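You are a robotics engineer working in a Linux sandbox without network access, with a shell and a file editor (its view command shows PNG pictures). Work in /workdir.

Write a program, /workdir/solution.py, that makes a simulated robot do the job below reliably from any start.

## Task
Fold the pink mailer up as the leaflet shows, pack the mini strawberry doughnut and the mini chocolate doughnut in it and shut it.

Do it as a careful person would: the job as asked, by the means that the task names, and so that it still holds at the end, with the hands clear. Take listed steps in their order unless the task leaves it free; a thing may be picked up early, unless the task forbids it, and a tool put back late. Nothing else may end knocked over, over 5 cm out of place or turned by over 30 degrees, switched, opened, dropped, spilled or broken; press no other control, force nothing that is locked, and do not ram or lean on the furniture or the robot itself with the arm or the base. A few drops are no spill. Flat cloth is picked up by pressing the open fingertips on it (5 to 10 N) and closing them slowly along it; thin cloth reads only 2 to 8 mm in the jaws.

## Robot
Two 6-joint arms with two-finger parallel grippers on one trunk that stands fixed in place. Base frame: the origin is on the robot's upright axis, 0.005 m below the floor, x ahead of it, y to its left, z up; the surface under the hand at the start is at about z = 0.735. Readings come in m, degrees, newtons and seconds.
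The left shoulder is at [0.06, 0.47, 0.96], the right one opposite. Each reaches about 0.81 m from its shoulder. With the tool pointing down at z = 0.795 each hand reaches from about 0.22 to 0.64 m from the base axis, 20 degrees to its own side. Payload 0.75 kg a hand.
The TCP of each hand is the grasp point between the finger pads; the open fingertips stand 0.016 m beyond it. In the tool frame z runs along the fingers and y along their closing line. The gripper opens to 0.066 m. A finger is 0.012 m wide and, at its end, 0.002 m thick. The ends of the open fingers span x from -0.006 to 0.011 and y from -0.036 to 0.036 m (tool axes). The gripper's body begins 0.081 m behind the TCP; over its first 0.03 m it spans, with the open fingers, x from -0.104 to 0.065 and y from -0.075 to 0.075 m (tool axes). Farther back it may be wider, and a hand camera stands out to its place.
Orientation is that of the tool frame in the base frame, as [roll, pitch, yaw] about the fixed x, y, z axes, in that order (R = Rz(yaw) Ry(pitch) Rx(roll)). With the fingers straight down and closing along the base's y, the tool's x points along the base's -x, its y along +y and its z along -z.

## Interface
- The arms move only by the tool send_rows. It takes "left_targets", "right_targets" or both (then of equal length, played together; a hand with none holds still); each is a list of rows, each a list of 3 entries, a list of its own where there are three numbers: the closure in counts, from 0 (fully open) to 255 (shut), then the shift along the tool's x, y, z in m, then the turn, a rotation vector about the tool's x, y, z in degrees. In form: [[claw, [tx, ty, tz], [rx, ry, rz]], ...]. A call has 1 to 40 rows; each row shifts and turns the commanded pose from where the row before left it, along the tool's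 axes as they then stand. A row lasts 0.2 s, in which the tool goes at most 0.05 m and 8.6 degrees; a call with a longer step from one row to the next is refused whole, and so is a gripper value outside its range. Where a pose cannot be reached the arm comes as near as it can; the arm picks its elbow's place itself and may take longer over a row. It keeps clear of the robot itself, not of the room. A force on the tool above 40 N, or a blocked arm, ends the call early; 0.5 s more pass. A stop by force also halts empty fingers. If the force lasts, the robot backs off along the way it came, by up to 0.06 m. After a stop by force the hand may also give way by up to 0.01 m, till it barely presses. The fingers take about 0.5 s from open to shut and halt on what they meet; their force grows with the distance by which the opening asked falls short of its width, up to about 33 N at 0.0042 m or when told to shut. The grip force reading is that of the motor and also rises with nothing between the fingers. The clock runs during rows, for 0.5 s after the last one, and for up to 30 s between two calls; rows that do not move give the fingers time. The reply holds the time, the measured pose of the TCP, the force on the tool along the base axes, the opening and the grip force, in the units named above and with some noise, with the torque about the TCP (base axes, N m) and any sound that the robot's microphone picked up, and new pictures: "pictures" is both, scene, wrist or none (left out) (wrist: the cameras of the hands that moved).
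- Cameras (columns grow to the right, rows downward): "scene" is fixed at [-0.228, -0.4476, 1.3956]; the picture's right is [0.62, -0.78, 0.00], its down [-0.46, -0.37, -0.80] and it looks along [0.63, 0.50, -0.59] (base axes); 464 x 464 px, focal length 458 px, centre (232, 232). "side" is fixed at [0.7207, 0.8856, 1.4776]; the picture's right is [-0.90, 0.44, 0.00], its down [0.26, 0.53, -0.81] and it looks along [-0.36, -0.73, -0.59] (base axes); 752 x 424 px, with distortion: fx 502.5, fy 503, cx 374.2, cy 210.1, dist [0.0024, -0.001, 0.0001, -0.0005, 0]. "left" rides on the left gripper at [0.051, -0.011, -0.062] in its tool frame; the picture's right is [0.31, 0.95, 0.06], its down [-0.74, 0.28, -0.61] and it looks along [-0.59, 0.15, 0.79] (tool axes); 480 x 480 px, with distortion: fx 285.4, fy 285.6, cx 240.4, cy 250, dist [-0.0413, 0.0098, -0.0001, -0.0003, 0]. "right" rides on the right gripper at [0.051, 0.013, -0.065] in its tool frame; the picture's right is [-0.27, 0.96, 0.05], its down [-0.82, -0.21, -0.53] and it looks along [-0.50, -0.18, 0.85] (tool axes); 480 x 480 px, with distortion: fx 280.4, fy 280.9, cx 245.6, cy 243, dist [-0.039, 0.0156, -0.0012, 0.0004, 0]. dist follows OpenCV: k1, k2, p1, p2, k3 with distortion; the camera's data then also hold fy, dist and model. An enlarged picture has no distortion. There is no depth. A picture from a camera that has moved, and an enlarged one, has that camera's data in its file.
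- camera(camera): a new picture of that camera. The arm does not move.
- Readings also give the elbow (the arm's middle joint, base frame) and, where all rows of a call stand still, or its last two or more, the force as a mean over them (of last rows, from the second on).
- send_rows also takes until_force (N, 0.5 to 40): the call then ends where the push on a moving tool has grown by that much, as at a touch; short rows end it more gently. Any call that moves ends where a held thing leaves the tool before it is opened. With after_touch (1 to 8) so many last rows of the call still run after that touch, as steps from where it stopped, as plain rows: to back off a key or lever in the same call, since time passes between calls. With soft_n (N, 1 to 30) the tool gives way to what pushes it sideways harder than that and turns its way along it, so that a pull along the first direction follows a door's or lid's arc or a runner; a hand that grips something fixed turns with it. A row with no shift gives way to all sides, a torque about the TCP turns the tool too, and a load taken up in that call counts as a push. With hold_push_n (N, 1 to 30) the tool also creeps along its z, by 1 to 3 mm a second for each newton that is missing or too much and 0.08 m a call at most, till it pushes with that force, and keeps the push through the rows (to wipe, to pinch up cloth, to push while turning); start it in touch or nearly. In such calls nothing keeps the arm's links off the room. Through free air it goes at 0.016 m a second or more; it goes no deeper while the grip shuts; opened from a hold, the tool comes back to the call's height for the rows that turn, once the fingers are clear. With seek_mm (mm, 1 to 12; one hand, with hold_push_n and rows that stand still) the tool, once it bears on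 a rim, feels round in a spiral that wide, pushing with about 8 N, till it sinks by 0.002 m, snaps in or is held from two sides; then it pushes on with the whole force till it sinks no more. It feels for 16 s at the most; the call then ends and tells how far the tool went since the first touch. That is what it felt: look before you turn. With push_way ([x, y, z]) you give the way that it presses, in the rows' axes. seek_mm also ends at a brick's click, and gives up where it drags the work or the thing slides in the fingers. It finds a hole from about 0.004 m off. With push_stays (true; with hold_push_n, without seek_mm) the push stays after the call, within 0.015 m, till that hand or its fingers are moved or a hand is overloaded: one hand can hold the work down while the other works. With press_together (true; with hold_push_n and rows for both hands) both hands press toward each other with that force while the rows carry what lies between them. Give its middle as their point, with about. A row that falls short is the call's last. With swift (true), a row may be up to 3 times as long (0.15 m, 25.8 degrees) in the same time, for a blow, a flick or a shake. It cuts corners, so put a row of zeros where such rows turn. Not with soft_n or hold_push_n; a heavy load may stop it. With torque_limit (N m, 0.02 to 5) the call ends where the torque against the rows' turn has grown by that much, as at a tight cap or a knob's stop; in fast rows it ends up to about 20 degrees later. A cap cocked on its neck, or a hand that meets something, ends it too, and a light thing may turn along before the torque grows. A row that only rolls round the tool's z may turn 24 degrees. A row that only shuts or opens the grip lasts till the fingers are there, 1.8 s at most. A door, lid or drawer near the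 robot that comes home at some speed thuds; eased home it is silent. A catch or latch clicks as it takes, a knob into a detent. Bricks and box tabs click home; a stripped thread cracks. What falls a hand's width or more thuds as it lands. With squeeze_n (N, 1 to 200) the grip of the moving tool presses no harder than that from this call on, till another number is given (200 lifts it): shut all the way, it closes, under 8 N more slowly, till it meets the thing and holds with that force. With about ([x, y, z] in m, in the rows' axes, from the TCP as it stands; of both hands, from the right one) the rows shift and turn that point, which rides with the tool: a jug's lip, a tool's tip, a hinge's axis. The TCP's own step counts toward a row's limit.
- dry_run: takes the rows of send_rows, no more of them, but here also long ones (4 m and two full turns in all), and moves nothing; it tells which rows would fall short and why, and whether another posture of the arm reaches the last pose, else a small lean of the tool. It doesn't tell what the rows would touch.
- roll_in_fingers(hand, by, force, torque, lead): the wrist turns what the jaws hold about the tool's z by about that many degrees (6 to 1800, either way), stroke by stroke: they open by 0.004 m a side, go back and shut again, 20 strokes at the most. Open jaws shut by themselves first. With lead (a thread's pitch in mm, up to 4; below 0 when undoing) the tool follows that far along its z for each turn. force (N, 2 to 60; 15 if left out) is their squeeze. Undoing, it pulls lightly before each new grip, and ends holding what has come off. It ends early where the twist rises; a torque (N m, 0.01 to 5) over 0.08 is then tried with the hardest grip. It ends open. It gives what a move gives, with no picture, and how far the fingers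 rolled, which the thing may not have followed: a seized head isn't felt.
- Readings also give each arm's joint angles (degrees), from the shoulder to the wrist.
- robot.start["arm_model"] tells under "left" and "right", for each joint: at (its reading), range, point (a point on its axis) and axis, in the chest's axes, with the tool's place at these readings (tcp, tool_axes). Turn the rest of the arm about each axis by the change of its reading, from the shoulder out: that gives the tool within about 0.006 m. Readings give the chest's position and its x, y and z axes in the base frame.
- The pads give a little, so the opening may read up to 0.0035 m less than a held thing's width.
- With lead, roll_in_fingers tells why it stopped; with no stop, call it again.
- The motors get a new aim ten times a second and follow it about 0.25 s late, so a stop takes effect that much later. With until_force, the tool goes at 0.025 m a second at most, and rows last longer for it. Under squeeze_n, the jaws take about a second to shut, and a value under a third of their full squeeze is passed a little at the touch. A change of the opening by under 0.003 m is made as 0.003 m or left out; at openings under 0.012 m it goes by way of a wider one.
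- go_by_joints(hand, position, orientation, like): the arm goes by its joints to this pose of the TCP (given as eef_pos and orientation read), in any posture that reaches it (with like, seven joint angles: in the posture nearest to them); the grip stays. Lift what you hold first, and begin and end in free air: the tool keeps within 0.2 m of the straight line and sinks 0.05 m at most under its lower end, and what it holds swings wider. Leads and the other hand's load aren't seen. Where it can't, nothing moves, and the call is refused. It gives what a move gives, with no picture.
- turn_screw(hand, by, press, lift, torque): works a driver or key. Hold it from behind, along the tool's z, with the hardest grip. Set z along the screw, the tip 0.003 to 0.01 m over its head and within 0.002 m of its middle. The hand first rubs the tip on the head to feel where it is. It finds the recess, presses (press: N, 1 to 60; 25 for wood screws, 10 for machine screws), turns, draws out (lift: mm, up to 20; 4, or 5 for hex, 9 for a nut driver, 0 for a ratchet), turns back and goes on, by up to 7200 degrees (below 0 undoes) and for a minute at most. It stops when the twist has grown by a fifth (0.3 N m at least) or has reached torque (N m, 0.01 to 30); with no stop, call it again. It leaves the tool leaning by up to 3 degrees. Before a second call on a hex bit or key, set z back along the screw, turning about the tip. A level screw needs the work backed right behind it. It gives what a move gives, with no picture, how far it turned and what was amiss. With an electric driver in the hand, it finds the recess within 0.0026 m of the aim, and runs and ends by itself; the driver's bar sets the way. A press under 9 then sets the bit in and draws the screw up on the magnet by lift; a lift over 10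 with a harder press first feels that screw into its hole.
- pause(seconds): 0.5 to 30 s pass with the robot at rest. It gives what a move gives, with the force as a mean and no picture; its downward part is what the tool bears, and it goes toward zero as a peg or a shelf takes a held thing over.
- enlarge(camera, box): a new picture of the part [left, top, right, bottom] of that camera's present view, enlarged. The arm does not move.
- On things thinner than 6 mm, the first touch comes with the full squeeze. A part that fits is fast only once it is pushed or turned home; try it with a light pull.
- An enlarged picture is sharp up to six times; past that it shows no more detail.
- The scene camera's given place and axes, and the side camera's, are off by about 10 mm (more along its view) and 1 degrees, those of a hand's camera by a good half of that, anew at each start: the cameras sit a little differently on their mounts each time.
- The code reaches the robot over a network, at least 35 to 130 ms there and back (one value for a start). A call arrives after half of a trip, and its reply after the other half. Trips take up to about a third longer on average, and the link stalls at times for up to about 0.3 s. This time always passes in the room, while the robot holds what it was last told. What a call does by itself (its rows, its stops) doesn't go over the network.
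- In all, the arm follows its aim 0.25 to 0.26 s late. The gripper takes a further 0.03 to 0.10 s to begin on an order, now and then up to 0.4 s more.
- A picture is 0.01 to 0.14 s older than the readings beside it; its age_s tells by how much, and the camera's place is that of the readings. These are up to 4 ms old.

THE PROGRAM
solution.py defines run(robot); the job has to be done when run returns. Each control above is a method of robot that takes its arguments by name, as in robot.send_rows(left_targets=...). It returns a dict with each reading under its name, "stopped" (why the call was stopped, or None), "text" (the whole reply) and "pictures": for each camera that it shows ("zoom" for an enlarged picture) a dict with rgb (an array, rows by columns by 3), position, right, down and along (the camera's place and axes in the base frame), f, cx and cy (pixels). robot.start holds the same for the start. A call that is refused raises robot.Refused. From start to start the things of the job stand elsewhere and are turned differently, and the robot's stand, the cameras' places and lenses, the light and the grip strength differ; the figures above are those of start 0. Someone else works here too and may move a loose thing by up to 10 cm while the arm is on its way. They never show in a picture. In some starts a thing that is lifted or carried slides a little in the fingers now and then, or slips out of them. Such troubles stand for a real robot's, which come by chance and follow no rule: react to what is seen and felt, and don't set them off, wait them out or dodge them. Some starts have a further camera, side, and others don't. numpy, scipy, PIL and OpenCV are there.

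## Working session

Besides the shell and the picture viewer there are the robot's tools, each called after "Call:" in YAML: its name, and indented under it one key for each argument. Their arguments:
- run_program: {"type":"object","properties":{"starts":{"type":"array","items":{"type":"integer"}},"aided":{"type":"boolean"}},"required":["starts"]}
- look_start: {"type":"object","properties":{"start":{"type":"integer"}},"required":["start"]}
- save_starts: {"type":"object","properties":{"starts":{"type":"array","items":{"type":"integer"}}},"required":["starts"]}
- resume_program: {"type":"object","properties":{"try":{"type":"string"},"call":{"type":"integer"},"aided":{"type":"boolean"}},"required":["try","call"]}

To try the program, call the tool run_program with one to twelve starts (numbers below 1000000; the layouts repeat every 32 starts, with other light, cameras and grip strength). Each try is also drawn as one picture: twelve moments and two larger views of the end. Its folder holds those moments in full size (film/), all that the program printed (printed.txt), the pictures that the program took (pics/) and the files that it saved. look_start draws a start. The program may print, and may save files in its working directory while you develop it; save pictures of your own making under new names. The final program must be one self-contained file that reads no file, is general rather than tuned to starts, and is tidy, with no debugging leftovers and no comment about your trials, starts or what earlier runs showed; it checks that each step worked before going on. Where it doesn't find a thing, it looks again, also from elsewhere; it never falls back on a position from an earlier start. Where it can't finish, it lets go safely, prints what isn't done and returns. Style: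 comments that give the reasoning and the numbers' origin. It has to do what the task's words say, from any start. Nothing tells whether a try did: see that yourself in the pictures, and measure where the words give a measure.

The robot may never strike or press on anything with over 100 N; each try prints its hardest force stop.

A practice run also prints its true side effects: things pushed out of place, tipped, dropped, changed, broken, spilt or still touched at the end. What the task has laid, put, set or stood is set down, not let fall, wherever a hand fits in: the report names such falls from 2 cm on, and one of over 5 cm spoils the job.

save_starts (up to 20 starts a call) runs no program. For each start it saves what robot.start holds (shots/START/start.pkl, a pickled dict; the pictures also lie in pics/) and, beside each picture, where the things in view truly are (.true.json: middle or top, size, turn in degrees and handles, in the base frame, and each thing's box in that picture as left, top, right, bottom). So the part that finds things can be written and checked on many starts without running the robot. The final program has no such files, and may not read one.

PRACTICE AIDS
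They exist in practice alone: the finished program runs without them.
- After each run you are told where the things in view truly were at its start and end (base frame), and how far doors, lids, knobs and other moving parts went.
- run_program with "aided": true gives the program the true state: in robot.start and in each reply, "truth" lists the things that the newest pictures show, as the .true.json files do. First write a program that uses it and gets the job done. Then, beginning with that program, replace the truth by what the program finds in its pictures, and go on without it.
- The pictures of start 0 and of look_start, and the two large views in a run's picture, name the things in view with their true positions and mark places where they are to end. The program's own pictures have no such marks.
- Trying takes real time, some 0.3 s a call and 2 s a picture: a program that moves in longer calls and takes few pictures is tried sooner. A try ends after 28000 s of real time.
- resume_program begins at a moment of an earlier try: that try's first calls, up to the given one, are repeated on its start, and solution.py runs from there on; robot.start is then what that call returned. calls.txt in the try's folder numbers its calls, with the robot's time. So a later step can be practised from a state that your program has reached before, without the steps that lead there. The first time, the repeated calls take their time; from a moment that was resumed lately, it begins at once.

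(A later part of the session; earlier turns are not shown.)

```bash
cd /workdir && cat src/g_job.py
```

```text
# ---------------------------------------------------------------- the job
# Every move is written for the mailer's left side: "near" is the hand on that side, "far" the other.

UPRIGHT_LID = 12  # leaning more, the lid gives way under the hand that is to fold its flap in
# A doughnut is brought this far from the box's middle, and lifted so high that it passes the
# side wall even when it has slid down to the fingertips, 22 mm lower than it is taken.
BESIDE_BOX, OVER_WALL = 190, 108
WALL_SENSE = {"back": 1, "front": -1}
# Spots (u, v) of the floor and hand orientations for holding it down; the leaning ones clear the robot's plate.
HOLDS = ((-20, -30, aim(90, 55, -90)), (-20, -10, aim(90, 75, -90, -20)), (-20, -10, aim(115, 80, -90, -22)),
         (-10, 10, aim(65, 85, -90, -22)), (-20, -35, aim(70, 45, -90)))


def wall_grip(wall, angle, press=2.0):
    """A grip on a wall from the side, over its flat ear, with the hand 28 degrees up in the wall's plane."""
    sense, fold = WALL_SENSE[wall], crease(wall, angle)
    return To(fold((sense * (FLOOR_U + 58), 76.5 + 2.5 * sense, CARD / 2)),
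              fold.r @ aim(-90 - 28 * sense, 0, -90 * sense), 0, -press * Z)


def scoop(wall, angle, v=88, z=0):
    """The lower finger of the open hand under a wall; the hand rolls with the wall as far as the table lets it."""
    sense, fold = WALL_SENSE[wall], crease(wall, angle)
    azimuth = -90 if wall == "back" else np.interp(angle, (0, 30, 68), (-117, -115, -90))
    r = aim(azimuth, np.interp(angle, (0, 45, 90), (28, 20, 22)), sense * (0.65 * angle - 90))
    return To(fold((sense * (FLOOR_U + 55), v, z)), r, OPEN, fold.r @ Z * min(angle / 8, 2.6), sense)


def over_ear(wall):
    return To((WALL_SENSE[wall] * 80, 150, 70), aim(-90, 85, -90), 30, finger=1)


def floor_hold(far, wall):
    """Where the shut fingertips press the floor while a wall is raised."""
    for u, v, r in HOLDS if wall == "back" else [(0, -10, aim(90, 70, -90))]:
        way = To(vec(u, v, CARD + 5 * abs(r[2, 0]) + 1.5 * abs(r[2, 1])), r, 0)
        if all(far.can(way.moved(z * Z)) for z in range(-8, 91, 14)):
            return way
    raise Trouble("there is no room to hold the blank down")


def sliding_track(hand, places):
    """Waypoints on one spot of the blank, on the hand's own side, as the blank goes through the places."""
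    turns = aim(-70, 75, -90), aim(-75, 55, -90), aim(-90, 85, -90, -22), aim(-110, 70, -90, -22)
    for (u, v), r in product(((20, 190), (20, 130), (80, 110), (165, 105)), turns):
        spot = Pose((u, hand.arm.side * v, CARD + 1))
        track = [To(hand.from_base(frame_at(place) * spot).p, r, 0) for place in places]
        if all(hand.can(way) and hand.can(way.back(90)) for way in track):
            return track
    raise Trouble("the blank is out of reach")


def fits_round(hand, way):
    """Whether the open hand can come down round a doughnut to this waypoint."""
    way = way._replace(width=OPEN)
    return all(hand.can(way.moved(z * Z)) for z in (0, 66)) and all(hand.gap(way.moved(z * Z)) > 6 for z in (18, 66))


def lid_pose(back, lid):
    return crease("back", back) * crease("lid", lid)


class Job(Bench):

    def grip(self, hand, way, what):
        """Shuts the jaws on the card; they read 1.7 mm or more on it and 0 beside it."""
        hand.move(way, dwell=0.8)
        if hand.width() < 0.8:
            raise Trouble(f"the grip on the {what} missed")

    def slide_to(self, place):
        """Slides the flat blank over the table under two fingertips, far enough apart to turn it."""
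        start = self.mailer.place
        places = np.linspace(start, place, 2 + int(np.abs(place - start) @ (1, 1, 0, 2.5) / 6))
        hands = [self.hand_at(arm, vec(0, 0, place[2])) for arm in self.rig.arms.values()]
        tracks = [sliding_track(hand, places) for hand in hands]
        for hand, (first, *_) in zip(hands, tracks):
            self.approach(hand, first.moved(70 * Z))
            hand.move(first.moved(12 * Z), pace=15)
            hand.move(first, To(force=-5 * Z), pace=3)
        self.rig.play({hand.arm: hand.path(track, pace=30) for hand, track in zip(hands, tracks)})
        self.note('slid', *hands)
        self.mailer.place = place.copy()
        for hand in hands:
            hand.shift(20 * Z)
        for hand in hands:
            self.withdraw(hand)
        self.see()

    # ------------------------------------------------------------ front and back wall

    def hold_floor(self, far, wall):
        way = floor_hold(far, wall)
        self.approach(far, way.moved(85 * Z))
        far.move(way.moved(15 * Z), pace=15)
        far.move(way, To(force=-14 * Z), pace=3)
        self.see_unmoved()

    def lift_ear(self, near, wall, push):
        """Presses a pad on the ear's edge and takes it up by friction; it springs back to about 20 degrees."""
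        start, edge = over_ear(wall), vec(WALL_SENSE[wall] * 80, EAR_END, 0)
        bite, arc = edge - 2 * Y, [crease((wall + " ear", 1), angle) for angle in range(7, 64, 7)]
        self.approach(near, start)
        near.move(start._replace(p=edge + (0, 8, 8)))
        near.move(To(edge + 5 * Y, force=-2 * Z, finger=1), To(edge + Y, finger=1),
                  To(bite, force=(0, -push, -2), finger=1), To(), To(),
                  *[To(fold(bite), force=fold.r @ Y * -push, finger=1) for fold in arc], pace=12)
        near.shift((0, 25, 12))
        self.withdraw(near)

    def scoop_wall(self, wall, side):
        """Raises a flat wall: a finger slides under its lifted ear, takes the wall up, and the jaws shut on it."""
        near, far = self.hands(side)
        ear = wall + " ear", side
        self.hold_floor(far, wall)
        for push in (5, 6.5, 8):
            if self.mailer.angles[ear] < 12:
                self.lift_ear(near, wall, push)
                self.mailer.angles[ear] = 18
                self.see(ear)
        if self.mailer.angles[ear] < 12:
            raise Trouble(f"the {wall} wall's ear does not come up")
        self.approach(near, scoop(wall, 0, 145, 40).back(70), flipped=True)
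        near.move(scoop(wall, 0, 145, 15), pace=15)
        near.move(scoop(wall, 0, 142, 6), scoop(wall, 0, 93, 2.5), *[scoop(wall, a) for a in (10, 20, 30)], pace=4.5)
        grip, top = wall_grip(wall, 68), scoop(wall, 68)
        near.move(scoop(wall, 45), scoop(wall, 58), *[top._replace(p=grip.p, r=grip.r, width=w) for w in (OPEN, 8)])
        self.mailer.angles.update({wall: 68, ear: 0})
        self.grip(near, grip, wall + " wall")
        self.note('gripped', near, far)
        far.shift(20 * Z)
        self.withdraw(far)
        self.note('free', near)

    def take_wall(self, wall, side):
        """Ends with the near hand gripping the wall."""
        near, angle = self.hands(side)[0], self.mailer.angles[wall]
        if angle < 25:
            self.scoop_wall(wall, side)
        else:
            grip = wall_grip(wall, max(angle, 50))
            self.approach(near, grip.back(110, 60), flipped=True)
            near.move(grip.back(0, 60))
            self.grip(near, grip, wall + " wall")
        return near

    def turn_wall(self, near, wall, angle, press=2.0, dwell=0.0):
        start, self.mailer.angles[wall] = max(self.mailer.angles[wall], 50), angle
        near.move(*[wall_grip(wall, a, p) for a, p in np.linspace((start, 2), (angle, press), 9)[1:]], dwell=dwell)

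    def bring_to(self, place, side, peak):
        """Raises the back wall and drags the blank by it.

        The wall is left at about 50 degrees: steeper, the lid is in the hand's way at the front wall,
        and below 40 its weight tips the blank over.
        """
        near = self.take_wall("back", side)
        self.turn_wall(near, "back", peak)
        self.note('up', near)
        for self.mailer.place in np.linspace(self.mailer.place, place, 4)[1:]:
            near.move(wall_grip("back", peak))
        self.note('dragged', near)
        self.turn_wall(near, "back", 54, press=0)
        self.note('down', near)
        self.withdraw(near, 40)
        self.see("back")

    def fold_wall(self, wall, side, peak):
        """A crease keeps a little over half of its fold, and more the longer it is held."""
        near = self.take_wall(wall, side)
        self.turn_wall(near, wall, peak, dwell=6)
        self.note('peak', near)
        self.turn_wall(near, wall, 80 if wall == "front" else 64, press=0)
        self.note('down', near)
        self.withdraw(near, 40)
        self.see(wall)

    # ------------------------------------------------------------ ears and side walls

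    def hold_front(self, side, across=False):
        """The far hand sets the front wall upright, brings the box back to its place by it and presses it down.

        It grips at its own end of the wall, lying lower once the lid stands upright, or `across` at the other.
        """
        def grip(angle):
            return To(crease("front", angle)((-FLOOR_U - height, v, CARD / 2)), aim(90, dip, 0, lean), 0)

        angles = self.mailer.angles
        beside = (58, -44, 44, -1) if angles["back"] > 84 else (52, -48, 55, 2)
        height, v, dip, lean = (54, 60, 62, 2) if across else beside
        near, far = self.hands(side)
        if far.arm in self.at_work:
            return
        if near.arm in self.at_work:
            self.withdraw(near, 40)
            self.see()
        way = grip(angles["front"])
        self.approach(far, way.back(110, 36))
        angles["front"] = 90 if max(angles["outer", 1], angles["outer", -1]) > 45 else 88
        upright = grip(angles["front"])
        far.move(way.back(0, 36), upright.back(0, 24), pace=12)
        self.grip(far, upright, "front wall")
        self.mailer.place = self.place.copy()
        far.move(upright, To(force=-10 * Z), pace=3)
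        self.see_unmoved()

    def push_round(self, near, pusher, peak):
        """Folds a standing ear or wing with the shut fingertips; pusher(angle, push) gives their pose."""
        near.move(pusher(0, 0), *[pusher(angle, 1) for angle in np.linspace(10, peak, 13)], pace=6, dwell=5)
        self.note('round', near)
        near.move(*[pusher(angle, push) for angle, push in np.linspace((peak, 1), (90, 0), 5)])
        self.withdraw(near)

    def fold_ear(self, wall, side, peak):
        def pusher(angle, push, reach=35, gap=0):
            fold = crease(wall, self.mailer.angles[wall]) * crease((wall + " ear", 1), angle)
            return To(fold((sense * (FLOOR_U + 14), EAR_V + reach, -tip_radius(angle) - gap)),
                      aim(-90 + sense * max(5 + angle / 10, -13 * sense), 38, -90 * sense), 0, fold.r @ Z * 1.6 * push)

        near, sense = self.hands(side)[0], WALL_SENSE[wall]
        self.hold_front(side)
        outside = pusher(0, 0, 70, 12)
        self.approach(near, outside.moved((0, 70, 70)), flipped=True)
        near.move(outside, pusher(0, 0, 50, 10), pusher(0, 0, 35, 8), pace=15)
        self.mailer.angles[wall + " ear", side] = 90
        self.push_round(near, pusher, peak)
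        self.see((wall + " ear", side), "back")

    def roll_side(self, side):
        """Stands a side wall up, rolls it over the ears and drives its tab into the slot."""
        def under(outer, roll, along, dip, width, push):
            top = min(0.85 * roll, 105)
            fold = crease(("outer", 1), outer) * crease(("top", 1), top) * crease(("inner", 1), roll - top)
            return To(fold((-10, INNER_V + along, -1)), aim(-90, dip, -90, 5), width, fold.r @ Z * push, -1)

        near, far = self.hands(side)
        self.hold_front(side)
        # The holding hand tips the box by 5 degrees, so that the fingertips get under the flap's end.
        self.approach(near, To((-10, 262, 110), aim(-90, 48, -90), 0))
        near.move(To((-10, 258, 20)), pace=20)
        held = far.pose()
        tipped = Pose((0, -FLOOR_V, 6), turn(X, 5)) * Pose(FLOOR_V * Y) * held
        far.move(To(force=NO_FORCE), To(tipped.p, tipped.r), pace=3)
        near.move(To((-10, 255, 4)), To((-10, 218, 4)))
        far.move(To(held.p, held.r), To(force=-10 * Z), pace=3)
        # One finger pushes the flap up and over while the other passes above it, into the box.
        near.move(*[under(*pose) for pose in (
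            (20, 10, 42, 35, 0, 0), (45, 14, 40, 25, 0, 0), (70, 16, 40, 20, 66, 1), (90, 20, 40, 20, 66, 1),
            (90, 45, 40, 25, 66, 2), (90, 70, 40, 35, 66, 2), (90, 95, 40, 45, 64, 2))])
        near.move(*[under(*pose) for pose in (
            (90, 112, 42, 55, 58, 2), (90, 130, 46, 68, 50, 2), (90, 145, 52, 82, 44, 2), (90, 156, 60, 92, 38, 2))],
                  pace=4)
        self.note('rolled', near)
        # The double wall is pinched at its foot; tilting the pinch shears the inner wall down into the slot.
        near.move(To((-10, 95, 12), aim(-90, 92, -90, 5), 34, NO_FORCE, 1), pace=3)
        near.move(*[To((-10, 95, 13), width=width, finger=1) for width in (28, 24, 20, 16, 12, 9)], dwell=0.4)
        near.move(To(width=0), dwell=1)
        self.note('pinch', near)
        near.move(To(r=aim(-90, 104, -90, 5), force=-6 * Z), dwell=1)
        self.note('tilt', near)
        near.move(To(r=aim(-90, 92, -90, 5), width=26, force=NO_FORCE), dwell=0.6)
        near.shift(-20 * near.pose().r[:, 2])
        self.mailer.angles.update({("outer", side): 88, ("top", side): 82, ("inner", side): 99})
        self.withdraw(near)
        self.withdraw(far, 40)
        self.see(("outer", side), ("inner", side))

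    def press_strip(self, side, seat=False):
        """Presses on a side wall's top with both fingertips.

        On its inner edge that seats the tab; farther out it holds the box and leaves room for the wing.
        """
        hand, r = self.hands(side)[0], aim(-90, 25, 180)
        u, v, width = (-2, 83, 46) if seat else (-14, 87, 38)
        self.approach(hand, To((u, 150, 120), r, width))
        hand.move(To((u, v, 94)), pace=15)
        hand.move(To((u, v, 78.5)), To(force=-14 * Z), pace=3, dwell=3 * seat)
        hand.check_place()
        return hand

    def square_up(self, side, push):
        """Pushes the back wall upright, where the friction of its ears keeps it.

        At 77 degrees the ears' corners have to be forced under the side walls' tops, so
        the far hand pushes back just as hard from right across the box.
        """
        def pusher(angle, push, gap=0):
            return To(crease("back", angle)((FLOOR_U + 60, 78, -5 - gap)), r, 0, push * vec(-1, 0, -0.1))

        def squeeze(angle, push):
            self.rig.play({near.arm: near.path([pusher(angle, push)] + 8 * [To()], 20),
                           far.arm: far.path([To(force=(push, 0, -10))], 20)})

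        near, far = self.hands(side)
        self.hold_front(side, across=True)
        start, r = self.mailer.angles["back"], aim(-110, 22, -90)
        if not near.can(pusher(start, 0, 4), True):  # better to brush the wing than the leaflet
            r = aim(-106, 28, -90)
        outside = pusher(start, 0, 8)
        self.approach(near, outside.moved((14, 75, 34)), flipped=True)
        near.move(outside, pace=15)
        near.move(pusher(start, 0), pusher(78, 1.5), pace=4)
        for stage in ((79, push / 2), (81, push), (90, push), (90, 2)):
            squeeze(*stage)
            self.note('squared', near, far)
        self.mailer.angles["back"] = 88
        near.shift(10 * X)
        self.withdraw(near)
        self.withdraw(far, 40)
        self.see("back")

    def seat_tabs(self, side):
        """Presses both side walls' tops level."""
        near, far = self.hands(side)
        self.press_strip(side, seat=True)
        self.see_unmoved()
        self.press_strip(-side, seat=True)
        self.note('seated', near, far)
        self.mailer.angles.update({(name, s): 90 for name in ("outer", "top", "inner") for s in (1, -1)})
        for hand in (far, near):
            hand.shift(20 * Z)
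            self.withdraw(hand)
        self.see()

    # ------------------------------------------------------------ doughnuts

    def grasps(self, doughnut, leans):
        """Hands and orientations for taking a doughnut by two flat sides of its pack, the best first."""
        own = self.nearer_arm(doughnut.p)
        grasps = ((self.hand_at(arm, doughnut.p),
                   turn(Z, (arm.side * doughnut.yaw + 45) % 90 + quarter + askew) @ aim(-90, 90, 90, lean))
                  for arm, askew, lean, quarter in product((own, self.rig.arms[-own.side]), (0, 9, -9, 18, -18),
                                                           leans, (-45, 45, 135, 225)))
        return [(hand, r) for hand, r in grasps if fits_round(hand, To(4 * Z, r))]

    def pick(self, doughnut, hand, r):
        """Takes a doughnut, more lightly than the 7 N that dent it."""
        self.approach(hand, To(70 * Z, r, OPEN))
        seen = self.doughnut_under(hand, doughnut.p)
        if not seen or np.linalg.norm(seen.p - doughnut.p) > 8:
            raise Trouble("a doughnut has been moved")
        hand.move(To(4 * Z), pace=6)
        hand.move(To(width=0), dwell=2, squeeze_n=4.5)
        self.note('picked', hand)
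        hand.arm.loaded = True
        self.check_held(hand)

    def check_held(self, hand):
        """The pack is 51 mm wide between its flat sides, and 65 mm or more between its corners."""
        if not 40 < hand.width() < 59:
            raise Trouble("a doughnut has been missed or has slipped")

    def set_down(self, hand):
        self.check_held(hand)
        hand.arm.loaded = False
        self.withdraw(hand, min(OPEN, hand.width() + 9))

    def carry(self, doughnut, choices):
        """Takes a doughnut 14 mm over the table by the first of the choices (hand, grasp, goal) that has a free way.

        It may slip out, so it passes beyond the table's brink only if there is no other way.
        """
        for margin, (hand, r, goal) in product((12, -np.inf), islice(choices, 8)):
            lane = hand.lane(To(18 * Z, r), goal, margin)
            if lane:
                self.pick(doughnut, hand, r)
                hand.move(lane[0], pace=5)
                hand.move(*lane[1:], pace=13)
                self.check_held(hand)
                return hand
        return None

    def put_aside(self, doughnut, spots):
        """Brings a doughnut to the first of the spots that a hand can bring it to."""
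        grasps = self.grasps(doughnut, (0, 15, -15, 28, -28, 40, -40)) or self.grasps(doughnut, (49, -49))
        choices = ((hand, r, To(hand.from_base(Pose(spot)).p + 18 * Z, turn(Z, yaw) @ r))
                   for spot, (hand, r), yaw in product(spots, grasps, (0, 30, -30, 60, -60)))
        roomy = ((hand, r, way) for hand, r, way in choices if fits_round(hand, way.moved(-14 * Z)))
        hand = self.carry(doughnut, roomy)
        if not hand:
            raise Trouble("there is no room within reach to put a doughnut aside")
        hand.shift(-14 * Z, pace=5)
        tip = hand.arm.tip(hand.arm.now.q)
        self.set_down(hand)
        self.doughnuts.append(Doughnut(tip.p - 4 * Z, np.degrees(np.arctan2(tip.r[1, 1], tip.r[0, 1]))))

    def pack(self, doughnut, v):
        """Lays a doughnut in the box, if a hand can bring it there as it lies.

        The hand leans off the lid, and toward the middle as far as its tapering fingers need.
        """
        def beside_box(hand):
            pose = hand.from_base(self.hands(hand.arm.side)[0].to_base(vec(-15, BESIDE_BOX, 18), leaning))
            return To(pose.p, pose.r)

        leaning = aim(-90, 90, 90, 15)
        hand = self.carry(doughnut, ((hand, r, beside_box(hand)) for hand, r in self.grasps(doughnut, [15])))
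        if not hand:
            return False
        hand, v = self.hands(hand.arm.side)[0], hand.arm.side * v
        tilt = 0.8 * (v - np.clip(v, -24, 24))
        above = To((-1, v, OVER_WALL), aim(-90, 90 + tilt, 90, 15))
        self.see_unmoved()
        hand.move(To((-15, 140, OVER_WALL)), To((-15, 100, OVER_WALL)), above, pace=15)
        self.see_unmoved()
        hand.move(above, *[To((-1, v, CARD + 0.35 * abs(tilt) + z)) for z in (22, 14, 8, 4)], pace=15)
        self.note('in', hand)
        self.set_down(hand)
        self.see()
        return True

    def shove(self, v, goal):
        """Pushes a doughnut that lies at v along the box's floor, with the shut fingertips.

        Next to a side wall they have to lean out, and get down no farther than to its shoulder.
        """
        hand = self.box_hand()
        v, goal = hand.arm.side * vec(v, goal)
        start = np.clip(v + np.copysign(33, v - goal), -82, 82)
        tilt, z = 0.8 * (start - np.clip(start, -56, 56)), np.interp(abs(start - v), (22, 33), (24, 18))
        self.approach(hand, To((-15, start, 115), aim(-90, 90 + tilt, 90, 15), 0))
        self.see_unmoved()
        hand.move(To((-4, start, 88)), To((-4, start, 40)), pace=10)
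        hand.move(To((-4, start, z)), To((-4, goal + np.copysign(25, v - goal), z)), pace=3)
        self.withdraw(hand)
        self.see()

    # ------------------------------------------------------------ lid

    def fold_flap(self, side):
        """Turns the tuck flap by its edge so far that it comes to rest at about 70 degrees.

        Flatter, it slips out of the pinch that tucks it; steeper, it does not spring against the front wall.
        """
        def clamp(lid, flap):
            fold = lid_pose(angles["back"], lid) * crease("flap", flap)
            return To(fold((FLAP_U + 38, 67, CARD / 2)), fold.r @ aim(-85, 0, 90), 0)

        near, angles = self.hands(side)[0], self.mailer.angles
        self.hold_front(side)
        # A folded wing leaves the finger no room to go farther than 106 degrees.
        start, peak, rest = (angles["lid"], angles["flap"]), (4, 106 if angles["wing", side] > 45 else 125), (1, 72)
        self.approach(near, clamp(*start).back(120, 36))
        near.move(clamp(*start).back(0, 36), pace=12)
        self.grip(near, clamp(*start), "tuck flap")
        if start[0] > UPRIGHT_LID:  # a lid that has been half shut is bent as far the other way to stand again
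            near.move(*[clamp(lid, start[1]) for lid in np.linspace(start[0], max(-start[0], -24), 8)[1:]], dwell=5)
            start = 0, start[1]
        near.move(*[clamp(*stage) for stage in np.linspace(start, peak, 9)], dwell=5)
        self.note('flap', near)
        near.move(*[clamp(*stage) for stage in np.linspace(peak, rest, 5)[1:]])
        angles["lid"], angles["flap"] = rest
        self.withdraw(near, 20)
        self.see("flap")

    def fold_wing(self, side, peak):
        """The lid gives way to the push by up to 9 degrees, first forward and then back."""
        def pusher(angle, push, reach=44, gap=0):
            lid = angles["lid"] + 9 * push * np.cos(np.radians(angle))
            fold = lid_pose(angles["back"], lid) * crease(("wing", 1), angle)
            return To(fold((165, WING_V + reach, -tip_radius(angle) - gap)),
                      aim(-83 + angle / 11, 17 - angle / 25, -90), 0, fold.r @ Z * 1.6 * push)

        near, angles = self.hands(side)[0], self.mailer.angles
        self.hold_front(side)
        self.approach(near, pusher(0, 0, 115, 13))
        near.move(pusher(0, 0, 70, 12), pusher(0, 0, gap=10), pace=15)
        angles["wing", side] = 95
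        self.push_round(near, pusher, peak)
        self.see(("wing", side))

    def shut_lid(self, side):
        """Pinches lid and flap together from outside, leads the flap into the box and presses the lid home.

        The flap passes the front wall from 111 degrees on, and meets the edges of the wings at 115.
        The far hand keeps the box from being squeezed out of the pinch, and then looks whether the flap is in.
        """
        def pinch(lid, flap, tighter=0, push=0, gap=0):
            fold = lid_pose(angles["back"], lid)
            on_lid, on_flap = fold((FLAP_U - 33, 15, 0)), (fold * crease("flap", flap))((FLAP_U + 33, 15, 0))
            r = (fold * crease("flap", flap / 2)).r @ aim(-90, -35)
            return To((on_lid + on_flap) / 2 + (5 + gap) * r[:, 0], r, np.linalg.norm(on_flap - on_lid) - tighter,
                      -push * Z)

        def lead(*stages, **options):
            near.move(*[pinch(*stage) for pair in zip(stages, stages[1:]) for stage in np.linspace(*pair, 7)[1:]],
                      **options)
            self.note('lead', near)

        (near, far), angles = self.hands(side), self.mailer.angles
        start, tucked = (angles["lid"], min(angles["flap"], 85), 0, 0), (64, 85, 0, 3)
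        self.approach(near, pinch(*start, gap=15).moved((0, 40, 50)))
        self.see_unmoved()
        near.move(pinch(*start, gap=12), pace=15)
        for tighter in (8, 13, 18):
            if self.flap_is_in():
                break
            folded, entering = (max(start[0] - 32, 20), 115, tighter, 3), (62, 115, tighter, 3)
            self.press_strip(-side)
            near.move(pinch(*start), pace=4)
            lead(start, (folded[0] - 8, 85, 0, 2), folded, squeeze_n=10, dwell=1)
            lead(folded, entering)
            lead(entering, tucked)
            start, angles["lid"], angles["flap"] = tucked, 64 if near.in_place() else 48, 107
            self.withdraw(far)
            self.see("lid", "flap")
        if not self.flap_is_in():
            raise Trouble("the flap does not go in")
        lead(start, (78, 45, 0, 4), (91, 30, 0, 8), dwell=6)
        angles.update(lid=91, flap=89)
        near.shift(25 * Z)
        self.withdraw(near)
        self.see("lid", "flap")

    def flap_is_in(self):
        """Behind the front wall the flap hangs within 10 degrees of straight down; before it, 30 or more off."""
        angles = self.mailer.angles
        return angles["lid"] > 56 and angles["lid"] + angles["flap"] > 160


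def tip_radius(angle):
    """From the middle of the shut fingertips to a panel that has turned about them: they are 10 by 2.6 mm."""
    return 5 * abs(np.cos(np.radians(angle))) + 1.3 * np.sin(np.radians(angle))
```

```bash
cd /workdir && cat src/f_bench.py && cat dev/planx.py && cat dev/final
```

```text
# ---------------------------------------------------------------- looking and letting go

TABLE_GUESS = 735  # from the robot's description; the true height comes with the calibration
# Views of the whole table from above the leaflet's top: fingertip place, azimuth and dip, for the left hand.
SURVEY = (((300, 260, 290), 0, 90), ((300, 170, 290), -20, 108), ((330, 200, 290), -50, 90), ((330, 400, 290), -30, 90))
WIDER_SURVEY = (((380, 330, 290), 30, 90), ((250, 150, 300), -20, 90), ((420, 300, 290), -90, 90))
# Views of the blank that between them turn every joint as far as the work will.
CALIBRATION = (((0, 60, 0), -90, 100, 330), ((0, 0, 0), -40, 85, 330), ((0, 100, 0), 0, 100, 260),
               ((60, 60, 0), -90, 85, 250, -90), ((40, 0, 0), -90, 55, 300, -90), ((30, 0, 0), -90, 65, 330),
               ((0, -80, 0), -90, 75, 260), ((0, 40, 0), -120, 75, 280), ((-30, 30, 0), -80, 60, 300, 90),
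               ((-20, 20, 0), -85, 30, 380, 90), ((40, 0, 0), -95, 30, 380, -90))
# Where a free hand waits and watches, and where else it looks from when that is not enough.
WATCH = (sighting((35, 0, 50), -78, 64, 390), sighting((35, 0, 50), -55, 75, 400), sighting((35, 0, 50), -95, 52, 380))


class Bench:
    """Knows where the things are, and keeps that up to date."""

    def __init__(self, robot):
        self.rig = Rig(robot, self.things)
        self.mailer = None
        self.place = self.side = None  # where the mailer is folded, and from which side its walls are
        self.sightings = 0  # on how many views the worse calibration of the two arms rests
        self.doughnuts = []  # those that still lie on the table
        self.at_work = set()  # the arms that are near the things

    def things(self):
        if not self.mailer:
            return TABLE_GUESS, np.zeros((0, 3))
        poses = list(self.mailer.panel_poses().values())
        card = [pose(np.insert(12 * np.argwhere(CHART[::12, ::12] == k) - 300, 2, 0, axis=1))
                for k, pose in enumerate(poses)]
        rims = [pose(EDGE_POINT[EDGE_PANEL == k][::3]) for k, pose in enumerate(poses)]
        packs = [doughnut.p + turn(Z, a) @ (30, 0, 22) for doughnut in self.doughnuts for a in range(0, 360, 45)]
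        table, points = self.mailer.place[2], np.vstack(card + rims + packs)
        return table, points[points[:, 2] > table + 6]

    def hands(self, side):
        """The hand on that side of the mailer and the other one, seen as if it were the left side."""
        return [Hand(self.rig, self.rig.arms[s], self.mailer.frame, side) for s in (side, -side)]

    def hand_at(self, arm, origin):
        """A hand seen from a point of the table, along the robot's axes, as if it were the left one."""
        return Hand(self.rig, arm, lambda: Pose(origin), arm.side)

    def picture(self, arm):
        return View(arm, {**self.rig.reading, **self.rig.robot.camera(camera=arm.name)})

    def survey(self, stations):
        """Pictures of the whole table. The first station keeps the hands apart, wherever they start."""
        hands, views = [self.hand_at(arm, TABLE_GUESS * Z) for arm in self.rig.arms.values()], []
        hands.sort(key=lambda hand: hand.pose().p[1])
        for place, azimuth, dip in stations:
            for hand in hands:
                hand.travel(To(place, aim(azimuth, dip), OPEN))
                views.append(self.picture(hand.arm))
        return views

    def find_and_calibrate(self, stations):
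        """Finds the blank and the leaflet, and uses the blank's known outline to calibrate both arms."""
        overview = self.survey(stations)
        self.mailer = find_blank(overview, TABLE_GUESS)
        self.rig.leaflet = find_leaflet(self.mailer, overview)
        views = list(overview)
        for arm in self.rig.arms.values():
            hand = self.hand_at(arm, self.mailer.frame()(BLANK_MIDDLE))
            for sight in CALIBRATION:
                way, low = sighting(*sight), sight[2] < 45
                if hand.can(way, low):
                    hand.travel(way, low)
                    views.append(self.picture(arm))
            self.hand_at(arm, TABLE_GUESS * Z).travel(To(SURVEY[-1][0], aim(*SURVEY[-1][1:])))
        self.sightings = calibrate(self.mailer, views)
        self.rig.leaflet = find_leaflet(self.mailer, overview)
        self.rig.table_sides = find_table_sides(overview, self.rig.leaflet)
        return overview

    def watch(self, arm, station=0):
        x, y, z, _ = self.mailer.place
        hand, way = self.hand_at(arm, vec(np.clip(x, 300, 400), y, z)), WATCH[station]
        if np.linalg.norm(hand.pose().p - way.p) > 15:
            hand.travel(way)

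    def approach(self, hand, way, flipped=False):
        """Brings a hand from where it watches to the start of its work."""
        hand.travel(way, flipped)
        self.at_work.add(hand.arm)

    def withdraw(self, hand, width=None):
        """Lets go, backs out along the fingers and goes to watch."""
        hand = self.hands(hand.arm.side)[0]
        hand.move(To(force=NO_FORCE), To(width=width), dwell=0.4)
        here = hand.pose()
        hand.move_to_first((here(-70 * Z), here(-30 * Z) + 40 * Z, here.p + 45 * Z), pace=12, squeeze_n=200)
        u, v, z = hand.pose().p
        hand.move_to_first(((min(u, 60), max(v, 230), max(z, 130)), (u, v, z + 60)), pace=25)
        self.at_work.discard(hand.arm)
        self.watch(hand.arm)

    def see(self, *unsure):
        """Measures the mailer's place and creases anew; the creases named may be far from what is expected."""
        views = []
        for station in range(len(WATCH)):
            for arm in self.rig.arms.values():
                if arm not in self.at_work:
                    self.watch(arm, station)
                    views.append(self.picture(arm))
            if refit(self.mailer, views, unsure):
                return
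        raise Trouble("the mailer is not seen as it should be")

    def see_unmoved(self):
        """Makes sure that a hand has found the mailer where it was aiming."""
        before = self.mailer.place.copy()
        self.see()
        if np.linalg.norm(self.mailer.place - before) > 18:
            raise Trouble("the mailer has moved")

    def find_doughnuts(self, count, overview=None):
        """The doughnuts that lie on the table."""
        if not count:
            return []
        for stations in (SURVEY, WIDER_SURVEY + SURVEY):
            spots = doughnut_spots(self.mailer, overview or self.survey(stations), self.rig.leaflet)
            found, overview = [], None
            for spot in spots[:count + 2]:
                doughnut = self.look_at_doughnut(spot)
                self.watch(self.nearer_arm(spot))
                if doughnut and all(np.linalg.norm(doughnut.p - other.p) > 40 for other in found):
                    found.append(doughnut)
                if len(found) == count:
                    return found
        raise Trouble("a doughnut is not found")

    def nearer_arm(self, point):
        return self.rig.arms[1 if point[1] > 0 else -1]

    def look_at_doughnut(self, near):
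        """Measures a doughnut from two sides; the hand stays above it."""
        hand, views = self.hand_at(self.nearer_arm(near), near), []
        for azimuth, dip in ((-20, 95), (-80, 95), (-20, 70), (-60, 70), (-40, 55)):
            way = sighting((0, 0, 16), azimuth, dip, 215)
            if len(views) < 2 and hand.can(way):
                hand.travel(way)
                views.append(self.picture(hand.arm))
        return measure_doughnut(views, near) if views else None

    def doughnut_under(self, hand, near):
        return measure_doughnut([self.picture(hand.arm)], near, least=0.2)

    def box_hand(self):
        """The hand that reaches into the box more easily."""
        return self.hands(1 if self.mailer.place[1] > 0 else -1)[0]

    def look_inside(self):
        """The doughnuts that lie in the open box."""
        hand, found = self.box_hand(), []
        self.approach(hand, sighting((-5, 0, 18), -90, 100, 230, lean=16))
        view = self.picture(hand.arm)
        self.at_work.discard(hand.arm)
        self.watch(hand.arm)
        for v in (33, -33, 0):
            doughnut = measure_doughnut([view], self.mailer.frame()((0, v, CARD)), lack_of_blue, 0.25)
            if doughnut and all(np.linalg.norm(doughnut.p - other.p) > 40 for other in found):
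                found.append(doughnut)
        return found
exec(open('/workdir/dev/mock.py').read())
import builtins,os
def log(*a):
    t=' '.join(map(str,a)).replace('PRINT Trying again:','!')[:48]
    if t not in ev: ev.append(t)
D=pickle.load(open('/workdir/dev/lay3.pkl','rb'))
def rel(d,m):
    F=frame_at(d['leaflet']).inverse(); z=d['place'][2]; M=vec(1,m,0)
    return dict(az=m*d['leaflet'][3],robot=F((0,0,z))*M,blank=F(d['place'][:3])*M,yaw=m*(d['place'][3]-d['leaflet'][3]),mid=m*(d['side']+400),nuts=[F((*n[:2],z))*M for n in d['nuts']])
def layout(g):
    U=lambda *a:g.uniform(-1,1,len(a))*a
    while True:
        A,B,C=[rel(D[g.integers(32)],g.choice([1,-1])) for _ in range(3)]; z=g.uniform(720,741)
        R=turn(Z,A['az']+U(2)[0]); blank=vec(A['blank'][0],C['blank'][1],0)+U(10,10,0); robot=A['robot']+(0,blank[1]-A['blank'][1],0)+U(4,15,0)
        L=Pose(z*Z-R@robot,R); place=vec(*L(blank),A['az']+B['yaw']+U(2)[0]); nuts=[L(n-B['blank']+blank+U(10,10,0)) for n in B['nuts']]
        rig=Rig.__new__(Rig); rig.leaflet=L; rig.table_sides=(C['mid']-400,C['mid']+400)
        ok=lambda q:not near_blank(q[None],[place],30)[0] and rig.on_table(q)>50 and leaflet_gap(L,q)>36 and q[0]>225
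        E=frame_at(place)(EDGE_POINT)
        if not all(map(ok,nuts)) or leaflet_gap(L,E).min()<5 or rig.on_table(E).min()<5 or abs(place[3])>40: continue
        if g.random()<.3:
            k=g.integers(2)
            for _ in range(20):
                q=nuts[k]+U(70,70,0)
                if ok(q) and np.linalg.norm(q-nuts[1-k])>70: nuts[k]=q; break
        return place,L,rig.table_sides,[Doughnut(p,g.uniform(0,90)) for p in nuts]
IM=[]
for seed in [int(a) for a in sys.argv[1:]]:
    g=np.random.default_rng(seed); U=lambda *a:g.uniform(-1,1,len(a))*a
    place,L,sides,N=layout(g); j=mock_job(place,12,check=False); j.rig.leaflet=L; j.rig.table_sides=sides; ev=['l%s %.0f b%s'%(L.p[:2].round(),np.degrees(np.arctan2(L.r[1,0],L.r[0,0])),place[[0,1,3]].round())]
    for a in j.rig.arms.values(): a.q_error=np.radians(U(.7,.7,1,2,2.5,2.5)); a.base_error=U(2,2,2)
    j.find_and_calibrate=lambda st:None; j.find_doughnuts=lambda n,o=None:list(N)
    def again(i):
        d=j.doughnuts.pop(i); return Doughnut(d.p+U(2,2,0),d.yaw+U(3)[0])
    j.look_again=again; inside=[]; j.look_inside=lambda:[Doughnut(j.mailer.frame()((0,v,0)),0) for v in inside]; pk=j.pack
    j.pack=lambda d,v:pk(d,v) and not inside.append(v)
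    pa=j.put_aside; j.put_aside=lambda d,sp:(pa(d,sp),ev.append('%s>%s'%(d.p[:2].round(),j.doughnuts[-1].p[:2].round())))
    sl=j.slide_to; j.slide_to=lambda p:(ev.append('slide%s'%(p-j.mailer.place)[[0,1,3]].round()),sl(p))
    j.get_bearings(); j.sightings=15; j.find_doughnuts=lambda *a:(_ for _ in()).throw(RuntimeError('lost')); pl=j.rig.play
    def play(paths,**k):
        for a,p in paths.items():
            if a.loaded and (m:=min(j.rig.on_table(a.tip(x.q).p) for x in p))<15: ev.append('BRINK%.0f'%m)
            if sys._getframe(1).f_code.co_name=='travel':
                gp=j.rig.clearance(a,50 if a.loaded else p[-1].width); G=[gp(x.q) for x in p]
                if min(G)<4: ev.append('GAP%.0f:%s'%(min(G),sys._getframe(2+(sys._getframe(2).f_code.co_name in('approach','watch'))).f_code.co_name))
        pl(paths,**k)
    j.rig.play=play
    def drift(): j.mailer.place=j.place+U(5,12,0,2)+(2,0,0,0)
    bad=try_steps(j,[j.set_out,j.raise_walls,j.fold_ears,j.roll_sides,lambda:j.mailer.angles.update(back=g.uniform(60,66)),j.finish_box,drift,j.pack_doughnuts,j.fold_lid_edges,j.close])
    builtins.print(seed,re.sub(r'table.*flat \S+','',' '.join(ev)).replace('. ',' ').replace('.]',']').replace('  ',' ').replace('[ ','['),*['\n    '+b[-150:] for b in bad[:1]],flush=True)

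    if os.environ.get('DRAW'):
        im=np.full((330,420,3),255,'u1'); px=lambda P:np.rint((vec(210,290)-np.array(P)[...,1::-1]/3)).astype(np.int32)
        cv2.fillPoly(im,[px(L([(-440,sides[0],0),(160,sides[0],0),(160,sides[1],0),(-440,sides[1],0)]))],(220,200,160)); cv2.line(im,*map(tuple,px(L([(0,-210,0),(0,210,0)])).tolist()),(0,0,0),2); cv2.line(im,*map(tuple,px([(168,-600),(168,600)]).tolist()),(90,90,90),1)
        for pl_,c in((place,(255,0,200)),(j.place,(0,0,255))):
            for k,pn in PANELS.items():
                if c[2]==200 or k=='floor' or k[0] in('outer','inner'): cv2.polylines(im,[px(frame_at(pl_)([(*o,0) for o in pn.outline]))],True,c,1)
        for d in N: cv2.circle(im,tuple(px(d.p).tolist()),9,(255,120,0),-1)
        for d in j.doughnuts: cv2.circle(im,tuple(px(d.p).tolist()),9,(0,120,0),2)
        cv2.putText(im,'%d side %d'%(seed,j.side),(4,16),0,.5,(0,0,0)); IM.append(im); builtins.print([d.p[:2].round() for d in N])
if IM: show(IM,3)
#!/bin/sh
# builds the tidy solution.py
cd /workdir; cat src/[a-y]_*.py | grep -vE "^ *(self\.note\(|refit\.share)" > ${1:-solution.py}; python3 -c "import ast;ast.parse(open('${1:-solution.py}').read())"; awk 'length>120{print "LONG",FNR}' ${1:-solution.py}
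```

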